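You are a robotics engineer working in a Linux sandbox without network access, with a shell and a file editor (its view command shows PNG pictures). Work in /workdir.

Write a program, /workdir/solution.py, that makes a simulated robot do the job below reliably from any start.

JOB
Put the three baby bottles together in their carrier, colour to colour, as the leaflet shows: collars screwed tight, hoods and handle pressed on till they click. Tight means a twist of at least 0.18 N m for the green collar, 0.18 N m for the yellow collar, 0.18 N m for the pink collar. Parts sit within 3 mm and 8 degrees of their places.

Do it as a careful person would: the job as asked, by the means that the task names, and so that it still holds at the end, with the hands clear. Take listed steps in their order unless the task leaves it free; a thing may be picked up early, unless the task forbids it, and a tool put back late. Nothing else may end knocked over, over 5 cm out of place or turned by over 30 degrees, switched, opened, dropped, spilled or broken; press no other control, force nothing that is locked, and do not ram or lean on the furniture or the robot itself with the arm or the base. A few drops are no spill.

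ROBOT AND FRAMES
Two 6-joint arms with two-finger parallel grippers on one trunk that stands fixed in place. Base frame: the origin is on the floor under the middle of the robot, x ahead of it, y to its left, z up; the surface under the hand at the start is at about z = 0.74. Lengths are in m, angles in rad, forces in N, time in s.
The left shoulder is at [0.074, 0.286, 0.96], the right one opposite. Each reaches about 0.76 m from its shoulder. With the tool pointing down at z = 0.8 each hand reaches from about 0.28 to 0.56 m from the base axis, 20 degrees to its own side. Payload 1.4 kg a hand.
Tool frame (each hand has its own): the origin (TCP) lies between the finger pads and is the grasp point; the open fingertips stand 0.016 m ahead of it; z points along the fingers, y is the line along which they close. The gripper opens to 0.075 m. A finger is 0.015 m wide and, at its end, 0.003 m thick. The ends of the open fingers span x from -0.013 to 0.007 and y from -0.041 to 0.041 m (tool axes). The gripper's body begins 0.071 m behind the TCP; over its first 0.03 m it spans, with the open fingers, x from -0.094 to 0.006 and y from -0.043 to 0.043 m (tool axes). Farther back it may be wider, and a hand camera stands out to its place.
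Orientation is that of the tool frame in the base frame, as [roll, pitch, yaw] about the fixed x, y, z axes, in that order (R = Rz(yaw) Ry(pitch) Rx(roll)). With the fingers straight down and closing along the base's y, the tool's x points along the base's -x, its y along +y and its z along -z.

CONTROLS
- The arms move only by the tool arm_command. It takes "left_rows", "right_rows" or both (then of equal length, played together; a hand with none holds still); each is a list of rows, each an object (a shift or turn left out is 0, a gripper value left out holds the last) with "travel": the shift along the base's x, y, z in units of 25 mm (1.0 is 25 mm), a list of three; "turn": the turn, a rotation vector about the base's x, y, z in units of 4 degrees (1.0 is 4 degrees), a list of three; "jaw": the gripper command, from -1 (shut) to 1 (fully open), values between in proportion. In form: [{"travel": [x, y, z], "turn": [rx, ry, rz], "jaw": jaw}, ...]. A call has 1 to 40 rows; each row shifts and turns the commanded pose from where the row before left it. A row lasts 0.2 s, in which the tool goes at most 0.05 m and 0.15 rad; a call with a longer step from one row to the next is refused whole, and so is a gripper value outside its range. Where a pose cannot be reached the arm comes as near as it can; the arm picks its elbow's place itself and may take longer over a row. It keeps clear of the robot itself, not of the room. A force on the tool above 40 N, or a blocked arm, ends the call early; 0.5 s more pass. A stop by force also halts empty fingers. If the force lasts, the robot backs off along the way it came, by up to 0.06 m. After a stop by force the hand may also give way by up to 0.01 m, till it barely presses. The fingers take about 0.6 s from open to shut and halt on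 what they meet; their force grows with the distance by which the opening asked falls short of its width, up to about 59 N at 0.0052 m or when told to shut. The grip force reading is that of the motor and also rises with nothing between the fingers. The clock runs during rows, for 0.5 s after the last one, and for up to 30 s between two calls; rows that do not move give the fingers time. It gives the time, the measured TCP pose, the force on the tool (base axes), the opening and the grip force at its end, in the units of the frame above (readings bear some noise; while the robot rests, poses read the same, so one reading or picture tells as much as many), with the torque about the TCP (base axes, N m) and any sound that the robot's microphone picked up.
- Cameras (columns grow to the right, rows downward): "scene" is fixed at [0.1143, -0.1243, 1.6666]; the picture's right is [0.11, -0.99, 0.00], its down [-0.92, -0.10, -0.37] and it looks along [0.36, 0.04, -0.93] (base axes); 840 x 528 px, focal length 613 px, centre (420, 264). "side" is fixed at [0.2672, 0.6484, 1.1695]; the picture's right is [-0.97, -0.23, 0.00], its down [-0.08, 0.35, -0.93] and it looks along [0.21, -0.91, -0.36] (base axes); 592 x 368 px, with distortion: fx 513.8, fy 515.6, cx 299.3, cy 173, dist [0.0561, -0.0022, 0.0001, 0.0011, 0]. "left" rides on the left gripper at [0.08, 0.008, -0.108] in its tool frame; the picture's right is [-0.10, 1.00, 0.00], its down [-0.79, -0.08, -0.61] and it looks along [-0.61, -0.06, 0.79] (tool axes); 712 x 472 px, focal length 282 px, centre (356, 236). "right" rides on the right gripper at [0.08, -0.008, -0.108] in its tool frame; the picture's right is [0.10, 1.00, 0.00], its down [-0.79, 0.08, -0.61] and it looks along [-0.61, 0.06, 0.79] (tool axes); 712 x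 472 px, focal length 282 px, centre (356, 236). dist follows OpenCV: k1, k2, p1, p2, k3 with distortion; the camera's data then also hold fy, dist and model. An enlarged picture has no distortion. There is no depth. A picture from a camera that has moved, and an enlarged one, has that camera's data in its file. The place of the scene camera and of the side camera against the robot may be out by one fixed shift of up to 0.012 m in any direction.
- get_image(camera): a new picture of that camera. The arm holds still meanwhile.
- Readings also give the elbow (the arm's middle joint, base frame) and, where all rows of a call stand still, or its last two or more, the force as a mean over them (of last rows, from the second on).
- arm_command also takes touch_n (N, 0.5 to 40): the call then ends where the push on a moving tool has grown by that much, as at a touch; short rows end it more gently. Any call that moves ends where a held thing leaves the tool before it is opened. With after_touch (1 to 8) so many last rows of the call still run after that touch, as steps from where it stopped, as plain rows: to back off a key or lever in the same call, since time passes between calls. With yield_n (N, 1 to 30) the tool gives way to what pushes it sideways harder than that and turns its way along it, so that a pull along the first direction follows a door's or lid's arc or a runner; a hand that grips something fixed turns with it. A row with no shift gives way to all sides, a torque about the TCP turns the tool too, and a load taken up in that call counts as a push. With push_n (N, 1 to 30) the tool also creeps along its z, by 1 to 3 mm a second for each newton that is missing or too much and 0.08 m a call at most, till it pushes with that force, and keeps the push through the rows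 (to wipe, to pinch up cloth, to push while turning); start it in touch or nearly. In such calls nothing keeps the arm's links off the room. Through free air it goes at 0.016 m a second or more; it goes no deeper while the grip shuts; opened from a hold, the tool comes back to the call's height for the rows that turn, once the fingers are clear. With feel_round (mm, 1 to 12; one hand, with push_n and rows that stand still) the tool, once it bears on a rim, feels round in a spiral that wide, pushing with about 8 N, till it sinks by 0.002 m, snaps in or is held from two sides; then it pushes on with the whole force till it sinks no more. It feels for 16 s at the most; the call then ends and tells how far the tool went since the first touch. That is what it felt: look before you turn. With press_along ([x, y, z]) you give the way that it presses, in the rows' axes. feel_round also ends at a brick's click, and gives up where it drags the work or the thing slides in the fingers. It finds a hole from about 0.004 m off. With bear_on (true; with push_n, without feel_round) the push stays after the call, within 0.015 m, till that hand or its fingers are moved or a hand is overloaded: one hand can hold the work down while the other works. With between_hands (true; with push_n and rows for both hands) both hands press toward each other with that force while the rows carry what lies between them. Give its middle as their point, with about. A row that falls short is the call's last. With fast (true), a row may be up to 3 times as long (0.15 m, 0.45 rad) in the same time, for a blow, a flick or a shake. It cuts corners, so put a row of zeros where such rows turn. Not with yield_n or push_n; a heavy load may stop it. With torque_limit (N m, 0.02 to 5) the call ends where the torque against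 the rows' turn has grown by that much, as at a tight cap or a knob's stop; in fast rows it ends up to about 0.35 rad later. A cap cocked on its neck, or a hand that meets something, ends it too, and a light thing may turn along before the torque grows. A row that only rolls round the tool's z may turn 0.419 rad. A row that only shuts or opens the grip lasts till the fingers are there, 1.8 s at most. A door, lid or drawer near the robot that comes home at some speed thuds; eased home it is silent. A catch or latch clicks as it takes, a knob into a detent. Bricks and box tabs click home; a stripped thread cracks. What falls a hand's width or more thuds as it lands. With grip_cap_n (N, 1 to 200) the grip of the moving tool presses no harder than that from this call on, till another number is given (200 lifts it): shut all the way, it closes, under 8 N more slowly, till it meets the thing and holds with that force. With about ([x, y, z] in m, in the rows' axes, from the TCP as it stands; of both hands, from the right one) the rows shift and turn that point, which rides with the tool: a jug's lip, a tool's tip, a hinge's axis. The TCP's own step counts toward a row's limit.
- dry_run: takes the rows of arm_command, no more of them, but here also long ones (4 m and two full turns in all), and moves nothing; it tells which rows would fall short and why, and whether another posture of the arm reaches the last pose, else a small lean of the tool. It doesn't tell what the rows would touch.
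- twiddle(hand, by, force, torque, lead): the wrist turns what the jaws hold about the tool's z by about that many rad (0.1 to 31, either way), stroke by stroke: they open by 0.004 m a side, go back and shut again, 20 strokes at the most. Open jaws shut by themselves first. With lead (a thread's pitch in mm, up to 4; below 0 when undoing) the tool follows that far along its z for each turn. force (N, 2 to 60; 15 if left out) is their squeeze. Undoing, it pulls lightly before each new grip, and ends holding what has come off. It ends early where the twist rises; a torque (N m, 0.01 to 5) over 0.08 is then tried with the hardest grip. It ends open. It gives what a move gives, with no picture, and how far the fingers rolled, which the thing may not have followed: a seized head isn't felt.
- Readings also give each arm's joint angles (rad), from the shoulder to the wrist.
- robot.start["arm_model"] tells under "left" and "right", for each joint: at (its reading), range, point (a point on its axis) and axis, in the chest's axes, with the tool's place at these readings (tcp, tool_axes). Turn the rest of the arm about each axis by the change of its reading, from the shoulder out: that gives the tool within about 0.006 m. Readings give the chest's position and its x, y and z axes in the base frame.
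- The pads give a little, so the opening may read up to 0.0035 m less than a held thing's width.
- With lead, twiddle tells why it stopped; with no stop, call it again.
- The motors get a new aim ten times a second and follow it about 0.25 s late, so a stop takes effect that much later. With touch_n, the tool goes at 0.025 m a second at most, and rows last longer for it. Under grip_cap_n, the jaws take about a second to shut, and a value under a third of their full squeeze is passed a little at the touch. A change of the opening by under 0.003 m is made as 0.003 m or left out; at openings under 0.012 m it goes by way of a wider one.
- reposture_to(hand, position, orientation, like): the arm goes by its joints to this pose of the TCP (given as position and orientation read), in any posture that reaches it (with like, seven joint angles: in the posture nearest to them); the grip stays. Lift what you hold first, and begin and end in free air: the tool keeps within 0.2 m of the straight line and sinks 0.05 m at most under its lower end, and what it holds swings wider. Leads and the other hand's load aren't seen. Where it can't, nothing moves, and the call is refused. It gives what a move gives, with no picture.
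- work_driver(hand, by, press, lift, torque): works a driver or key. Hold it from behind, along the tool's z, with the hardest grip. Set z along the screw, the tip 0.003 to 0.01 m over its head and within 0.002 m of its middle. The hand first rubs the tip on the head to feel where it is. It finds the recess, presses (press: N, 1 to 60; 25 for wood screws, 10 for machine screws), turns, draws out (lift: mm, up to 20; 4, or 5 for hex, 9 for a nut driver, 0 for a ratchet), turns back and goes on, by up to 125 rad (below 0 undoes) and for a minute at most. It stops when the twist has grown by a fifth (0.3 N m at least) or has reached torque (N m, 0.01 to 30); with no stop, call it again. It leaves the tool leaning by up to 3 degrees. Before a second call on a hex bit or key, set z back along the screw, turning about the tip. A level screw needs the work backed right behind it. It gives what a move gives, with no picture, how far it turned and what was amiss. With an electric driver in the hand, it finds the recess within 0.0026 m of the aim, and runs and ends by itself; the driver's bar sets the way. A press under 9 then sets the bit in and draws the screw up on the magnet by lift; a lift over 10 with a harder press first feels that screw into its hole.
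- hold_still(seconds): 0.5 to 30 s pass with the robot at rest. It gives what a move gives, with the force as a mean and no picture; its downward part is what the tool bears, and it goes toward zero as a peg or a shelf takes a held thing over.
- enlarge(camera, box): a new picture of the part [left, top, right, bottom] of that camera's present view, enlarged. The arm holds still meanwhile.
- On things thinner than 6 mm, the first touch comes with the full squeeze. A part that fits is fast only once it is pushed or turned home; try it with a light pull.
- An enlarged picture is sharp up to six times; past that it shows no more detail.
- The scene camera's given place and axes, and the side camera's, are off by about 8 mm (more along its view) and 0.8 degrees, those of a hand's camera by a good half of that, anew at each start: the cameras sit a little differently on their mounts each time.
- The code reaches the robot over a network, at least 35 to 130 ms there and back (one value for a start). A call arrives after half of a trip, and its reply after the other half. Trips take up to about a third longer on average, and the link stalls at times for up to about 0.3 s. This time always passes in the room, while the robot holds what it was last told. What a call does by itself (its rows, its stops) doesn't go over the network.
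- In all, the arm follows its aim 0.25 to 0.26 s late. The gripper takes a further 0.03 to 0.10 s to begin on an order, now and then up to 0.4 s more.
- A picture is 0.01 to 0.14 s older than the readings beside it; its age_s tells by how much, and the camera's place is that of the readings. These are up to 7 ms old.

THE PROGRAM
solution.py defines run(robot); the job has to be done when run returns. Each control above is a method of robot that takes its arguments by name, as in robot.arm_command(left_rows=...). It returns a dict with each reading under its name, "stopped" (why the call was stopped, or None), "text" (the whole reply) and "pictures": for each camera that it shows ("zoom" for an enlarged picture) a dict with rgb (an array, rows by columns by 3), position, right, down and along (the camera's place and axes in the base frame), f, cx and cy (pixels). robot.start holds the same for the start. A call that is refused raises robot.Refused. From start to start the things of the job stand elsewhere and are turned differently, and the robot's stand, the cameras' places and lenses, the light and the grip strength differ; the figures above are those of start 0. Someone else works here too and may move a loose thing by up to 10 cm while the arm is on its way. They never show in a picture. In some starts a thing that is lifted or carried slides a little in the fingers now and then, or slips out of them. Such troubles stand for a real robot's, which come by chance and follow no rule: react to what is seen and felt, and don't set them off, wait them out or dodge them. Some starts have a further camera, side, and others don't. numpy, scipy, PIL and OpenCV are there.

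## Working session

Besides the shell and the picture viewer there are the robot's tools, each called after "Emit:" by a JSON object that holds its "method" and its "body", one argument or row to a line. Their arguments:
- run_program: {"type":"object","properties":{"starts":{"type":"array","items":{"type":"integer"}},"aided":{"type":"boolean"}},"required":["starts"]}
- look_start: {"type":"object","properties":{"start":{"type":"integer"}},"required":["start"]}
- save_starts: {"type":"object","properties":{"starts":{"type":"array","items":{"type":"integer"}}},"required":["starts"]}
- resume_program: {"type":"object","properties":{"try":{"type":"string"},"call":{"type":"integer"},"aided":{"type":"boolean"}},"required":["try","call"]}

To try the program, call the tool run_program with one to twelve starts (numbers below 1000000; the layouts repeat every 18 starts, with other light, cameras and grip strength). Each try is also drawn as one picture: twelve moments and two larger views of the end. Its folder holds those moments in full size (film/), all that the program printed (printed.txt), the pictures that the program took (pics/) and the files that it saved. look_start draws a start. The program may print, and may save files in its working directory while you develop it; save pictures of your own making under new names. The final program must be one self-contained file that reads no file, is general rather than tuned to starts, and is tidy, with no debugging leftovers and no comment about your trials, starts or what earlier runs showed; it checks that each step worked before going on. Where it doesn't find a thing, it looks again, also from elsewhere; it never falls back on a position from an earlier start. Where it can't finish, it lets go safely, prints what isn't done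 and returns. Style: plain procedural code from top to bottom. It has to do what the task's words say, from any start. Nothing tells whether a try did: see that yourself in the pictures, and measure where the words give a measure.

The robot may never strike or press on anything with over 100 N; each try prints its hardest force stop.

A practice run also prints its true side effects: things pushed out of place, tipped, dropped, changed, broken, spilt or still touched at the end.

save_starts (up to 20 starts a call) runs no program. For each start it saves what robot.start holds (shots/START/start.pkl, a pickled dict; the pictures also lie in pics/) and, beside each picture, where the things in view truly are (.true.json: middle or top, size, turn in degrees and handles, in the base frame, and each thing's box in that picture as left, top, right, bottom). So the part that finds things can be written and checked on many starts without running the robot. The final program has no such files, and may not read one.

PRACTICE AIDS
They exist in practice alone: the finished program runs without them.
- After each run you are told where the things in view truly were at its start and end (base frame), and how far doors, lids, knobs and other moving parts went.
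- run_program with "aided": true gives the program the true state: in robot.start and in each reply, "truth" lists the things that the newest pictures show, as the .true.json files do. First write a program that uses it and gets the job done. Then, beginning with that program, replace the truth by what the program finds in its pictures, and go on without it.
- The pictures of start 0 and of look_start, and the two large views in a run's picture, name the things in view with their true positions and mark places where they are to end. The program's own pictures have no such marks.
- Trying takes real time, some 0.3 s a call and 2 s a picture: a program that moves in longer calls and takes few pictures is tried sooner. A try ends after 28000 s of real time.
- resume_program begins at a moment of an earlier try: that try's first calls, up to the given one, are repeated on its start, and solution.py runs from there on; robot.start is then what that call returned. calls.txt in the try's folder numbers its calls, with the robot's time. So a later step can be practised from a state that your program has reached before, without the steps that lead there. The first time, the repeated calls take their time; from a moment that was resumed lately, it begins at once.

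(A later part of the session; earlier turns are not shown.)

```bash
cd /workdir; cut -c1-220 runs/013_start14/printed.txt | head -50
```

```text
left eye [ 1.2  -1.69 -2.69  0.04 -1.47 -2.94] 1.0
right eye [-0.58 -1.24  9.64 -0.03 -0.75 -2.05] 0.9705882352941176
grasp miss [ 0.15 -0.36  0.43] t30.0 F[ 0.9  0.2 -0.5] M[ 0.03  0.06 -0.05] w0.066 g0.0  
shut t32.1 F[ 2.7 -0.5 -0.9] M[ 0.01  0.02 -0.02] w0.046 g16.8  
held pink bottle [294.6 197.5 764.7] tilt [ 1.4 -1.1] fit 0.69/370 in tool [29.36 -0.13 74.46] t33.3 F[-0.3 -1.6 -2.8] M[ 0.02 -0.07  0.06] w0.046 g17.4  
  off [-2.11  4.53 -3.6 ] [ 0.59 -0.57]
  off [ 2.13  1.14 -2.66] [-0.21  0.06]
  off [ 0.13 -0.48 -2.88] [-0.24 -0.07]
  off [-3.24 -0.36 -3.74] [ 0.42 -0.06]
  off [-2.91  0.12 -1.8 ] [ 0.33 -0.18]
  off [-2.55 -0.16 -1.04] [ 0.22 -0.1 ]
  off [ 0.61 -2.8   2.68] [-0.18  0.27]
  in [-6.21  5.56 18.95] pink bottle [456.8 -25.5 766.1] tilt [ 0.7 -1. ] fit 0.81/214 white carrier [482.6  45.  740.1] tilt [0.1 0. ] fit 0.73/516 t47.4 F[-4.2  4.2  0.1] M[-0.1  -0.04 -0.07] w0.046 g16.9  
  in [-5.88  5.35 16.66] pink bottle [457.  -25.8 763.8] tilt [ 0.9 -1. ] fit 0.79/215 white carrier [482.5  44.9 740. ] tilt [0.2 0.1] fit 0.71/521 t48.9 F[-3.9  4.6  4.2] M[ 0.09  0.09 -0.02] w0.046 g16.9  
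  in [-4.92  4.63 16.38] pink bottle [457.9 -26.5 763.6] tilt [ 1.1 -1. ] fit 0.68/222 white carrier [482.5  44.9 740. ] tilt [0.3 0.1] fit 0.71/510 t50.2 F[-0.4  0.4  5.9] M[0.18 0.18 0.01] w0.046 g17.0  
  in [-0.34  1.34 15.87] pink bottle [462.6 -29.7 763. ] tilt [-0.9  0.6] fit 0.57/172 white carrier [482.5  44.9 740. ] tilt [0.3 0. ] fit 0.68/561 t51.5 F[ 2.4 -1.9  5.8] M[0.2  0.14 0.04] w0.046 g17.4  
  in [-0.56  1.15 15.64] pink bottle [462.3 -30.  762.8] tilt [-0.4  0.5] fit 0.64/181 white carrier [482.5  44.9 739.9] tilt [0.3 0.1] fit 0.68/551 t52.8 F[-4.9  3.7  2.9] M[ 0.03 -0.1  -0.02] w0.046 g16.8  
  in [-0.65  0.92 15.52] pink bottle [462.2 -30.2 762.7] tilt [0.1 0.3] fit 0.75/180 white carrier [482.5  44.9 739.9] tilt [0.3 0.1] fit 0.65/546 t54.2 F[-7.8  6.6  2.3] M[ 0.03 -0.05  0.04] w0.046 g17.1  
released pink bottle [462.3 -32.4 763.6] tilt [0.3 0.3] fit 0.40/315 {'name': 'pink baby bottle', 'centre': [0.483, -0.051, 0.805], 'yaw': -136.0, 'tilt': 42, 'foot_top_z': [0.747, 0.863]}
grasp miss [0.24 0.1  0.04] t66.5 F[-3.1 -0.3  1.8] M[ 0.02  0.04 -0.04] w0.066 g0.1  
shut t68.3 F[-2.4 -0.7  0.4] M[-0.05 -0.03 -0.05] w0.046 g17.0  
held yellow bottle [417.8 273.  761. ] tilt [ 3.2 -0.6] fit 0.70/366 in tool [38.8  -0.11 68.99] t69.4 F[-0.1  1.  -2.8] M[ 0.02 -0.07 -0.06] w0.046 g16.4  
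  off [-1.21 -0.71 -0.72] [0.13 0.22]
  off [-0.68  0.13 -1.97] [0.03 0.1 ]
  in [-4.81  2.91 10.5 ] yellow bottle [458.2  47.9 757.6] tilt [ 0.9 -1.1] fit 0.68/149 white carrier [482.8  45.  740. ] tilt [0.2 0. ] fit 0.29/685 t77.9 F[1.5 0.2 1.2] M[-0.03  0.01 -0.05] w0.046 g16.3  
  in [-9.04  5.99 -2.01] yellow bottle [454.  51. 745.] tilt [ 1.8 -1.4] fit 0.51/188 white carrier [482.8  45.  740. ] tilt [0.2 0. ] fit 0.06/623 t79.4 F[ 2.6 -1.5  4.2] M[0.17 0.14 0.  ] w0.046 g17.2  
released yellow bottle [452.5  51.8 738.9] tilt [ 0.3 -0.4] fit 0.56/323 {'name': 'yellow baby bottle', 'centre': [0.452, 0.052, 0.803], 'yaw': -131.0, 'tilt': 0, 'foot_top_z': [0.747, 0.859]}
grasp miss [ 0.9  -0.99  0.26] t91.7 F[ 0.9 -0.3  0.4] M[-0.02  0.09  0.  ] w0.066 g0.1  
shut t93.4 F[-1.   0.2  3. ] M[ 0.04  0.13 -0.02] w0.046 g18.8  
held green bottle [501.  220.6 760.6] tilt [ 0.9 -0.2] fit 0.45/371 in tool [37.68 -1.35 67.97] t94.6 F[-0.4 -0.7 -5.7] M[-0.04 -0.07  0.  ] w0.046 g18.1  
  off [-0.41  0.45 -1.19] [-0.03 -0.02]
  in [-0.88  1.26 19.07] green bottle [462.1 122.2 766.1] tilt [ 0.2 -0.2] fit 0.35/164 white carrier [482.8  44.9 740. ] tilt [0.2 0. ] fit 0.15/320 t101.1 F[-0.8  0.6  5.6] M[0.12 0.08 0.02] w0.046 g18.1  
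  in [-2.17  2.87 15.64] green bottle [460.8 123.8 762.7] tilt [ 0.4 -0.5] fit 0.45/176 white carrier [482.8  45.  740. ] tilt [0.2 0. ] fit 0.11/306 t102.4 F[-2.7  1.5  8.4] M[0.16 0.12 0.  ] w0.046 g18.0  
  in [ 1.18  1.67 15.24] green bottle [464.2 122.6 762.3] tilt [-0.3 -0.1] fit 0.34/143 white carrier [482.8  45.  740. ] tilt [0.2 0. ] fit 0.14/361 t103.8 F[-2.4  1.1  7.6] M[0.09 0.13 0.  ] w0.046 g17.4  
  in [ 1.18  1.79 15.09] green bottle [464.2 122.7 762.1] tilt [-0.2 -0.3] fit 0.34/139 white carrier [482.8  45.  740. ] tilt [0.2 0. ] fit 0.15/364 t105.1 F[-0.9  0.3  8.1] M[0.12 0.19 0.03] w0.046 g18.6  
  in [ 2.05  1.28 14.78] green bottle [465.  122.2 761.8] tilt [-0.5 -0.1] fit 0.34/139 white carrier [482.8  45.  740. ] tilt [0.2 0. ] fit 0.15/370 t106.5 F[-4.3  2.   6.8] M[ 0.26 -0.02  0.03] w0.046 g18.2  
  in [ 2.39  0.85 15.06] green bottle [465.4 121.8 762.1] tilt [-0.5 -0.2] fit 0.35/144 white carrier [482.8  45.  740. ] tilt [0.2 0. ] fit 0.17/367 t107.9 F[-1.8  1.9  7.8] M[ 0.18  0.15 -0.03] w0.046 g17.9  
released green bottle [467.1 121.1 763.2] tilt [-0.9  0.1] fit 0.42/217 {'name': 'green baby bottle', 'centre': [0.467, 0.12, 0.823], 'yaw': -81.0, 'tilt': 0, 'foot_top_z': [0.767, 0.879]}
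SAVED 111.3
grasp miss [0.08 0.01 0.35] t121.2 F[-1.6  4.5  0.1] M[-0.04  0.01  0.  ] w0.0541 g0.1  
shut t123.4 F[0.2 1.2 0.2] M[-0.03  0.03  0.01] w0.0331 g12.3  
held blue vent [312.9  22.6 762.9] tilt [ 0.4 -0.5] fit 0.74/170 in tool [ 6.31 -0.04 22.35] t124.5 F[ 1.3  0.3 -2.2] M[-0.05 -0.01 -0.03] w0.0331 g12.7  
  off [ 0.66 -0.26  0.25] [-0.02 -0.03]
  in [ 0.95  0.18 11.76] blue vent [454.3  50.5 852.9] tilt [-0.4  0.3] fit 0.04/166 yellow bottle [451.7  51.9 740.2] tilt [ 0.9 -0.9] fit 0.63/261 t131.8 F[ 2.  -0.6  8.4] M[0.11 0.06 0.01] w0.0324 g9.1  
  in [ 0.92  0.16 11.26] blue vent [454.4  49.8 852.5] tilt [-0.4  0.4] fit 0.09/139 yellow bottle [451.7  51.8 740.3] tilt [ 1.  -1.2] fit 0.66/257 t133.1 F[-4.9  2.   8.7] M[0.01 0.04 0.04] w0.0324 g9.3  
  in [ 0.82  0.27 11.08] blue vent [454.3  49.9 852.5] tilt [-0.4  0.4] fit 0.06/140 yellow bottle [451.7  51.9 740.5] tilt [ 1.  -1.3] fit 0.62/245 t134.5 F[-2.8  2.6  7.8] M[ 0.09 -0.02  0.02] w0.0324 g9.2  
  in [ 0.91  0.21 10.98] blue vent [454.4  49.7 852.6] tilt [-0.4  0.4] fit 0.06/139 yellow bottle [451.8  51.9 740.7] tilt [ 1.  -1.3] fit 0.61/245 t135.8 F[-3.   1.7  8.7] M[ 0.09  0.08 -0.01] w0.0324 g9.0  
  in [ 1.1   0.   10.96] blue vent [454.7  49.1 852.7] tilt [-0.6  0.4] fit 0.09/133 yellow bottle [451.7  51.8 740.8] tilt [ 1.1 -1.5] fit 0.63/258 t137.2 F[-2.   1.8  8.1] M[ 0.04  0.17 -0.04] w0.0324 g8.7  
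  in [ 1.09  0.07 10.81] blue vent [454.9  49.2 852.7] tilt [-0.5  0.4] fit 0.07/120 yellow bottle [451.8  51.7 741. ] tilt [ 1.1 -1.4] fit 0.62/248 t138.6 F[-4.8  4.2  7.9] M[ 0.    0.06 -0.02] w0.0324 g8.8  
released blue vent [454.7  48.4 849.2] tilt [-0.5  0.3] fit 0.90/132 {'name': 'vent insert', 'centre': [0.452, 0.051, 0.857], 'yaw': 42.0, 'tilt': 0, 'foot_top_z': [0.848, 0.865]}
```

```bash
cd /workdir; ls -la . src dev runs; wc -l src/*.py dev/*.py; cat src/a_base.py src/b_shapes.py
```

```text
.:
total 44
drwxr-xr-x  9 agent agent 4096 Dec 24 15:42 .
drwxr-xr-x 22 root  root  4096 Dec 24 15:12 ..
drwxr-xr-x  3 agent agent 4096 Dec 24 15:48 dev
-rwxr-xr-x  1 agent agent  286 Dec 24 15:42 m.sh
drwxr-xr-x  2 agent agent 4096 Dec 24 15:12 pics
drwxr-xr-x 15 agent agent 4096 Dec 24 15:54 runs
drwxr-xr-x 20 agent agent 4096 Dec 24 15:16 shots
-rw-r--r--  1 agent agent 1381 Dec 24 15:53 solution.py
drwxr-xr-x  3 agent agent 4096 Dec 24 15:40 src
drwxr-xr-x  3 agent agent 4096 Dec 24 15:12 start0
drwxr-xr-x  2 agent agent 4096 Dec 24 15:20 view

dev:
total 92
drwxr-xr-x 3 agent agent 4096 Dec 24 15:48 .
drwxr-xr-x 9 agent agent 4096 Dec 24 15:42 ..
drwxr-xr-x 2 agent agent 4096 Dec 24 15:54 __pycache__
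-rw-r--r-- 1 agent agent  777 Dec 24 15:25 an1.py
-rw-r--r-- 1 agent agent  426 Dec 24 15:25 an2.py
-rw-r--r-- 1 agent agent 1204 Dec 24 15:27 an3.py
-rw-r--r-- 1 agent agent 1373 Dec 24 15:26 an4.py
-rw-r--r-- 1 agent agent 1737 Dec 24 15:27 an5.py
-rw-r--r-- 1 agent agent 2447 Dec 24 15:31 an6.py
-rw-r--r-- 1 agent agent 4105 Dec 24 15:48 bundle.py
-rw-r--r-- 1 agent agent 1408 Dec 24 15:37 fing.py
-rw-r--r-- 1 agent agent 3052 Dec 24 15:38 fing2.py
-rw-r--r-- 1 agent agent 2556 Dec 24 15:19 kin.py
-rw-r--r-- 1 agent agent  760 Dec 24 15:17 mont.py
-rw-r--r-- 1 agent agent 1412 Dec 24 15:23 mv.py
-rw-r--r-- 1 agent agent  724 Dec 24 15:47 prof.py
-rw-r--r-- 1 agent agent 1494 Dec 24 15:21 rect.py
-rw-r--r-- 1 agent agent 7192 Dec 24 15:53 tools.py
-rw-r--r-- 1 agent agent 9886 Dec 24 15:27 vis.py

runs:
total 60
drwxr-xr-x 15 agent agent 4096 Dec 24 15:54 .
drwxr-xr-x  9 agent agent 4096 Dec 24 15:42 ..
drwxr-xr-x  4 agent agent 4096 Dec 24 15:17 002_start2
drwxr-xr-x  4 agent agent 4096 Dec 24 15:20 003_start2
drwxr-xr-x  4 agent agent 4096 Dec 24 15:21 004_start8
drwxr-xr-x  4 agent agent 4096 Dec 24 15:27 005_start17
drwxr-xr-x  4 agent agent 4096 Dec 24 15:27 005_start2
drwxr-xr-x  4 agent agent 4096 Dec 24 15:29 006_start9
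drwxr-xr-x  4 agent agent 4096 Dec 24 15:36 007_start14
drwxr-xr-x  4 agent agent 4096 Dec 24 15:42 008_start14
drwxr-xr-x  4 agent agent 4096 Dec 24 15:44 009_start14
drwxr-xr-x  4 agent agent 4096 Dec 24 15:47 010_start14
drwxr-xr-x  4 agent agent 4096 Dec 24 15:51 011_start14
drwxr-xr-x  4 agent agent 4096 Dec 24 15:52 012_start14
drwxr-xr-x  4 agent agent 4096 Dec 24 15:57 013_start14

src:
total 60
drwxr-xr-x 3 agent agent  4096 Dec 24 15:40 .
drwxr-xr-x 9 agent agent  4096 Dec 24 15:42 ..
drwxr-xr-x 2 agent agent  4096 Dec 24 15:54 __pycache__
-rw-r--r-- 1 agent agent  5318 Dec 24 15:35 a_base.py
-rw-r--r-- 1 agent agent  9655 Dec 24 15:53 b_shapes.py
-rw-r--r-- 1 agent agent 16964 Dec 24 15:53 c_estimate.py
-rw-r--r-- 1 agent agent  4141 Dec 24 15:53 d_motion.py
  157 src/a_base.py
  174 src/b_shapes.py
  361 src/c_estimate.py
   92 src/d_motion.py
   14 dev/an1.py
   14 dev/an2.py
   20 dev/an3.py
   21 dev/an4.py
   23 dev/an5.py
   39 dev/an6.py
   56 dev/bundle.py
   20 dev/fing.py
   57 dev/fing2.py
   54 dev/kin.py
   14 dev/mont.py
   26 dev/mv.py
   15 dev/prof.py
   27 dev/rect.py
  106 dev/tools.py
  178 dev/vis.py
 1468 total
"""Assembles three baby bottles in their carrier with two arms and their cameras."""
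import cv2
import numpy as np
from scipy.linalg import expm
from scipy.spatial import ConvexHull
from scipy.spatial.transform import Rotation

MM = 0.001
DEG = np.pi / 180
TABLE = 0.74
UP = np.array([0.0, 0.0, 1.0])
HANDS = ('left', 'right')
SIDE = {'left': 1, 'right': -1}
OTHER = {'left': 'right', 'right': 'left'}

job = {}  # the robot, its last reply, the parts and the running estimate of where everything is


# ---------------------------------------------------------------- geometry

def unit(v):
    return v / np.maximum(np.linalg.norm(v, axis=-1, keepdims=True), 1e-12)


def rot(vector):
    return Rotation.from_rotvec(vector).as_matrix()


def rotvec(R):
    return Rotation.from_matrix(R).as_rotvec()


def skew(v):
    return np.array([[0, -v[2], v[1]], [v[2], 0, -v[0]], [-v[1], v[0], 0]])


def pose(p, R=np.eye(3)):
    T = np.eye(4)
    T[:3, :3], T[:3, 3] = R, p
    return T


def inverse(T):
    return pose(-T[:3, :3].T @ T[:3, 3], T[:3, :3].T)


def apply(T, points):
    return points @ T[:3, :3].T + T[:3, 3]


def raised(T, height):
    return pose(UP * height) @ T


def screw(twist):
    """The motion that a twist (shift, turn) makes."""
    M = np.zeros((4, 4))
    M[:3, :3], M[:3, 3] = skew(twist[3:]), twist[:3]
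    return expm(M)


def adjoint(T):
    """Carries twists from the frame T to the frame that T is given in."""
    A = np.zeros((6, 6))
    A[:3, :3] = A[3:, 3:] = T[:3, :3]
    A[:3, 3:] = skew(T[:3, 3]) @ T[:3, :3]
    return A


def leaning(yaw, tilt):
    """Tool axes with the fingers leaning from straight down towards the heading yaw."""
    return rot(UP * yaw) @ rot([0, -tilt, 0]) @ np.diag([-1.0, 1.0, -1.0])


def between(A, B, shares):
    """Poses on the straight way from A to B."""
    poses = np.tile(np.eye(4), (len(shares), 1, 1))
    poses[:, :3, 3] = A[:3, 3] + np.outer(shares, B[:3, 3] - A[:3, 3])
    poses[:, :3, :3] = rot(np.outer(shares, rotvec(B[:3, :3] @ A[:3, :3].T))) @ A[:3, :3]
    return poses


def line(A, B, shift, turn):
    """Poses from A (left out) to B in steps no longer than shift and turn."""
    size = max(np.linalg.norm(B[:3, 3] - A[:3, 3]) / shift, np.linalg.norm(rotvec(B[:3, :3] @ A[:3, :3].T)) / turn)
    count = int(size) + 1
    return between(A, B, np.arange(1, count + 1) / count)


# ---------------------------------------------------------------- the arms

UPPER_ARM, FOREARM, ELBOW_BEND = 0.264, 0.2522, 0.2402
JOINT_LOW = np.array([-2.5, -1.536, 0.24, -1.536, -1.536, -2.059])
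JOINT_HIGH = np.array([2.5, 2.059, 3.054, 1.536, 1.536, 2.059])


def arm_base(hand):
    return np.array([0.06, 0.3 * SIDE[hand], 0.96])


def heading(hand, point):
    x, y = (point - arm_base(hand))[:2]
    return np.arctan2(y, x)


def posture(hand, T):
    """Joint places, axes and angles for one or many tool poses, and the slack to the nearest limit."""
    x, z, tcp = T[..., :3, 0], T[..., :3, 2], T[..., :3, 3]
    base = arm_base(hand) + 0 * tcp
    wrist = tcp - 0.1664 * z - 0.0438 * x
    out = unit((wrist - base) * [1, 1, 0])
    across = np.cross(UP, out)
    sideways = (z * across).sum(-1)
    ahead = unit(z - sideways[..., None] * across)
    under = np.cross(across, ahead)
    shoulder, knuckle = base + 0.02 * out, wrist - 0.074 * ahead
    span = knuckle - shoulder
    length = np.linalg.norm(span, axis=-1)
    bend = np.arccos(np.clip((length ** 2 - UPPER_ARM ** 2 - FOREARM ** 2) / (2 * UPPER_ARM * FOREARM), -1, 1))
    lean = np.arctan2((span * out).sum(-1), span[..., 2]) - np.arctan2(FOREARM * np.sin(bend), UPPER_ARM + FOREARM * np.cos(bend))
    elbow = shoulder + UPPER_ARM * (np.sin(lean)[..., None] * out + np.cos(lean)[..., None] * UP)
    pitch = np.arctan2(-ahead[..., 2], (ahead * out).sum(-1)) - (lean + bend + ELBOW_BEND - np.pi / 2)
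    roll = np.arctan2((np.cross(under, x) * z).sum(-1), (under * x).sum(-1))
    angles = np.stack([np.arctan2(out[..., 1], out[..., 0]), lean, bend + ELBOW_BEND, pitch, np.arcsin(sideways), roll], -1)
    slack = np.minimum(np.minimum(angles - JOINT_LOW, JOINT_HIGH - angles).min(-1) * 0.15, UPPER_ARM + FOREARM - length)
    return {'points': np.stack([base, shoulder, elbow, knuckle, wrist, wrist], -2), 'angles': angles, 'slack': slack,
            'axes': np.stack([UP + 0 * tcp, across, across, across, -under, z], -2)}


def joint_twists(arm):
    return np.c_[np.cross(arm['points'], arm['axes']), arm['axes']]


def turned_by(arm, angles, T):
    """The tool pose T after each joint has turned on by the given angle."""
    for twist in (joint_twists(arm) * angles[:, None])[::-1]:
        T = screw(twist) @ T
    return T


def gravity_load(arm):
    """Rough torque of the arm's own weight on each joint."""
    P, A = arm['points'], arm['axes']
    masses = ((1.0, (P[1] + P[2]) / 2, 2), (1.0, (P[2] + P[3]) / 2, 3), (0.5, P[4], 4), (1.0, P[5] + 0.025 * A[5], 6))
    load = np.zeros(6)
    for mass, centre, joints in masses:
        load[:joints] += (np.cross(centre - P, -9.8 * mass * UP) * A).sum(1)[:joints]
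    return load


def read_pose(hand):
    reply = job['reply']
    return pose(reply[hand + '_position'], Rotation.from_euler('xyz', reply[hand + '_orientation']).as_matrix())


def opening(hand):
    return job['reply'][hand + '_width']
from a_base import *
# ---------------------------------------------------------------- the parts' shapes

# (radius, height) in mm, from the middle of the underside round the outside to the top or to the rim of the bore
PROFILES = {
    'bottle': [(0, 0), (21, 0), (23.3, 1.1), (24.1, 3.5), (24.1, 86.3), (23.2, 90.8), (21.2, 93.8), (18.6, 97.5), (17.6, 100),
               (17.6, 112), (14.1, 112)],
    'vent': [(0, 0), (13.1, 0), (13.8, 0.7), (13.8, 11), (17.3, 11), (17.3, 13), (8.3, 13), (8.3, 16.2), (7.5, 17), (3, 17)],
    'teat': [(0, 0), (17.2, 0), (17.2, 2.6), (11.8, 2.6), (11.8, 8.1), (10.6, 14.5), (4.9, 24.6), (4.9, 28), (5.5, 31),
             (4.8, 34), (0, 36)],
    'collar': [(0, 0), (22.2, 0), (22.2, 10), (19.8, 10), (19.8, 17.4), (19.2, 18), (12, 18)],
    'hood': [(0, 0), (22.6, 0), (22.6, 12.3), (17.1, 39.9), (13.8, 44.7), (0, 44.7)],
    'handle': [(0, 0), (15.1, 0), (15.1, 2), (9.4, 18.2), (7.1, 18.2), (7.1, 150), (15, 161), (15, 170), (11.5, 175), (0, 175)],
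    'ring': [(0, 0), (27.6, 0), (27.6, 19.6), (27.2, 20), (26, 20)],
    'peg': [(0, 0), (5.6, 0), (5.6, 16.8), (4.4, 18), (0, 18)],
}
TEAT_WIDTH = 23.6 * MM   # where it is gripped; the rubber squashes as a whole
COLOURS = ('green', 'yellow', 'pink')
PLATE = 7 * MM
RING_AT = {colour: np.array([x * MM, -19.8 * MM, PLATE]) for colour, x in zip(COLOURS, (-76, 0, 76))}
PEG_AT = np.array([0, 35.2 * MM, PLATE])
# middle and half width of the hue in degrees, least saturation
HUES = {'green': (135, 30, 0.14), 'yellow': (50, 13, 0.3), 'pink': (340, 22, 0.13), 'blue': (213, 16, 0.42), 'amber': (34, 10, 0.33)}


def make_shape(profile):
    points = np.array(profile, float) * MM
    steps = np.diff(points, axis=0)
    normals = unit(np.c_[steps[:, 1], -steps[:, 0]])
    if points[-1, 0] > 0:
        normals = np.r_[normals, [[-1.0, 0.0]]]
    heights = np.linspace(0, points[:, 1].max(), 400)
    radii = np.zeros_like(heights)
    for i in np.flatnonzero(steps[:, 1] > 0):
        span = (heights >= points[i, 1]) & (heights <= points[i + 1, 1])
        radii[span] = np.maximum(radii[span], np.interp(heights[span], points[i:i + 2, 1], points[i:i + 2, 0]))
    return {'points': points, 'normals': normals, 'heights': heights, 'radii': radii, 'height': heights[-1], 'radius': radii.max()}


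SHAPES = {kind: make_shape(profile) for kind, profile in PROFILES.items()}


def covers(shape, foot, axis, points, eye, margin, behind=False):
    """Which points the part hides from the eye or, with behind, which points have the part as their backdrop."""
    ray = unit(eye - points) * (-1 if behind else 1)
    offset = points - foot
    z0, dz = offset @ axis, ray @ axis
    flat0, flat = offset - np.outer(z0, axis), ray - np.outer(dz, axis)
    a, b, c = np.maximum((flat * flat).sum(1), 1e-9), (flat0 * flat).sum(1), (flat0 * flat0).sum(1)
    root = np.sqrt(np.maximum(b * b - a * (c - (shape['radius'] + max(margin, 0)) ** 2), 0))
    dz = np.where(abs(dz) < 1e-6, 1e-6, dz)
    ends = np.sort([-z0 / dz, (shape['height'] - z0) / dz], axis=0)
    enter = np.maximum(np.maximum((-b - root) / a, ends[0]), 0.5 * MM)
    leave = np.minimum(np.minimum((-b + root) / a, ends[1]), np.inf if behind else np.linalg.norm(eye - points, axis=1))
    hit = np.zeros(len(points), bool)
    k = np.flatnonzero(leave > enter)
    if len(k):
        t = enter[k, None] + (leave - enter)[k, None] * np.linspace(0.01, 0.99, 40)
        radius = np.sqrt(np.maximum(a[k, None] * t * t + 2 * b[k, None] * t + c[k, None], 0))
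        hit[k] = (radius < np.interp(z0[k, None] + t * dz[k, None], shape['heights'], shape['radii']) + margin).any(1)
    return hit


def outline(shape, foot, axis, eye, gap):
    """Points on the outline that the eye sees, the way along it, the way out of the part, and which lie on the bore."""
    rise = (eye - foot) @ axis
    near = eye - foot - rise * axis + 1e-7
    distance, near = np.linalg.norm(near), unit(near)
    side = np.cross(axis, near)
    P, N = shape['points'], shape['normals']
    rows = []
    for i in range(1, len(N)):
        if N[i - 1, 0] * N[i, 1] <= N[i - 1, 1] * N[i, 0]:
            continue
        (r, z), bore = P[i], i == len(P) - 1
        angle = np.linspace(0, 2 * np.pi, max(12, int(2 * np.pi * r / gap)), endpoint=False)
        below, above = (n[0] * (distance * np.cos(angle) - r) + n[1] * (rise - z) > 0 for n in N[i - 1:i + 1])
        angle = angle[below if bore else below != above]
        out = np.outer(np.cos(angle), near) + np.outer(np.sin(angle), side)
        n = N[i - 1] + N[i]
        rows.append(np.c_[foot + z * axis + r * out, np.cross(axis, out), -out if bore else n[0] * out + n[1] * axis, 0 * angle + bore])
    for i in range(len(P) - 1):
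        if abs(N[i, 0]) < 1e-6:
            continue
        cosine = (N[i, 0] * P[i, 0] - N[i, 1] * (rise - P[i, 1])) / (N[i, 0] * distance)
        step = P[i + 1] - P[i]
        count = int(np.linalg.norm(step) / gap + 0.5)
        if abs(cosine) >= 1 or not count:
            continue
        spots = P[i] + np.outer((np.arange(count) + 0.5) / count, step)
        for sign in (-1, 1):
            out = cosine * near + sign * np.sqrt(1 - cosine ** 2) * side
            ways = np.r_[unit(step[0] * out + step[1] * axis), N[i, 0] * out + N[i, 1] * axis, 0]
            rows.append(np.c_[foot + spots @ np.array([out, axis]), np.tile(ways, (count, 1))])
    rows = np.concatenate(rows)
    points, outward, bore = rows[:, :3], unit(rows[:, 6:9]), rows[:, 9] > 0
    keep = ~covers(shape, foot, axis, points, eye, -0.2 * MM)
    keep &= bore | ~covers(shape, foot, axis, points + 0.6 * MM * outward, eye, -0.2 * MM, behind=True)
    return {'points': points[keep], 'along': rows[keep, 3:6], 'outward': outward[keep], 'bore': bore[keep]}


def only(edge, keep):
    return {name: values[keep] for name, values in edge.items()}


# ---------------------------------------------------------------- pictures

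def project(view, points):
    """Pixel places and depths of points."""
    local = (points - view['T'][:3, 3]) @ view['T'][:3, :3]
    return view['centre'] + view['f'] * local[..., :2] / np.maximum(local[..., 2:], MM), local[..., 2]


def in_picture(view, pixels, depth, border=2):
    size = np.array(view['rgb'].shape[1::-1])
    return (depth > 0.02) & ((pixels > border) & (pixels < size - 1 - border)).all(-1)


def likeness(rgb, colour):
    """How well each pixel fits a colour, from 0 to 1."""
    hsv = cv2.cvtColor(np.ascontiguousarray(rgb, np.float32), cv2.COLOR_RGB2HSV)
    hue, saturation, value = hsv[..., 0], hsv[..., 1], hsv[..., 2]
    if colour == 'black':
        return np.clip((0.4 - value) / 0.1, 0, 1)
    if colour == 'white':
        return np.clip((0.3 - saturation) / 0.1, 0, 1) * np.clip((value - 0.3) / 0.15, 0, 1)
    middle, width, least = HUES[colour]
    off = abs((hue - middle + 180) % 360 - 180)
    return np.clip((1.4 * width - off) / (0.5 * width), 0, 1) * np.clip((saturation - least) / 0.1, 0, 1) * np.clip((value - 0.1) / 0.1, 0, 1)


def sample(image, pixels):
    """The image's values at pixel places of any shape."""
    flat = pixels.reshape(len(pixels), -1, 2).astype(np.float32)
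    values = cv2.remap(image, flat[..., 0], flat[..., 1], cv2.INTER_LINEAR, borderMode=cv2.BORDER_REPLICATE)
    return values.reshape(pixels.shape[:-1] + image.shape[2:])


def edge_normals(view, edge):
    """Pixel places of outline points and the way out of the part in the picture."""
    pixels = project(view, edge['points'])[0]
    normals = unit(project(view, edge['points'] + 1e-4 * edge['along'])[0] - pixels)[:, ::-1] * [1, -1]
    outward = project(view, edge['points'] + 1e-4 * edge['outward'])[0] - pixels
    return pixels, normals * np.where((outward * normals).sum(1) < 0, -1, 1)[:, None]


def match_edges(view, edge, colour, reach):
    """Seeks the part's border within reach pixels of each outline point: where it lies along the normal, and how surely."""
    pixels, normals = edge_normals(view, edge)
    steps = np.arange(-int(reach) - 4, int(reach) + 5.0)
    strips = (pixels[:, None, None] + steps[:, None, None] * normals[:, None, None]
              + np.array([-1.0, 0, 1])[:, None] * (normals[:, ::-1] * [1, -1])[:, None, None])
    rgb = sample(view['rgb'], strips).mean(2)
    like = likeness(rgb, colour)
    change = np.linalg.norm(rgb[:, 2:] - rgb[:, :-2], axis=2)
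    middle, offsets = change[:, 3:-3], steps[4:-4]
    inside, outside = np.maximum(like[:, 2:-6], like[:, 1:-7]), np.minimum(like[:, 6:-2], like[:, 7:-1])
    score = ((middle >= change[:, 2:-4]) & (middle > change[:, 4:-2])) * np.minimum(middle / 0.12, 1) * (0.1 + inside)
    score *= np.where(edge['bore'][:, None], 1, 1 - 0.7 * outside) * (0.7 + 0.3 * np.minimum(middle / 0.4, 1))
    score *= np.exp(-0.5 * (offsets / (0.8 * reach)) ** 2)
    rows, best = np.arange(len(pixels)), score.argmax(1)
    a, b, c = change[rows, best + 2], change[rows, best + 3], change[rows, best + 4]
    found = offsets[best] + np.clip(0.5 * (a - c) / np.minimum(a - 2 * b + c, -1e-6), -0.5, 0.5)
    sure = score[rows, best]
    return {'points': edge['points'], 'normals': normals, 'goal': (pixels * normals).sum(1) + found,
            'weight': (sure > 0.15) * np.minimum(1.5 * sure, 1)}


def misfit(view, points, match):
    """By how many pixels each point misses its border, and how a twist of the part changes that."""
    pixels, depth = project(view, points)
    normals = match['normals']
    slope = np.c_[normals * view['f'], -((pixels - view['centre']) * normals).sum(1)] / depth[:, None] @ view['T'][:3, :3].T
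    return match['goal'] - (pixels * normals).sum(1), np.c_[slope, np.cross(points, slope)]
```

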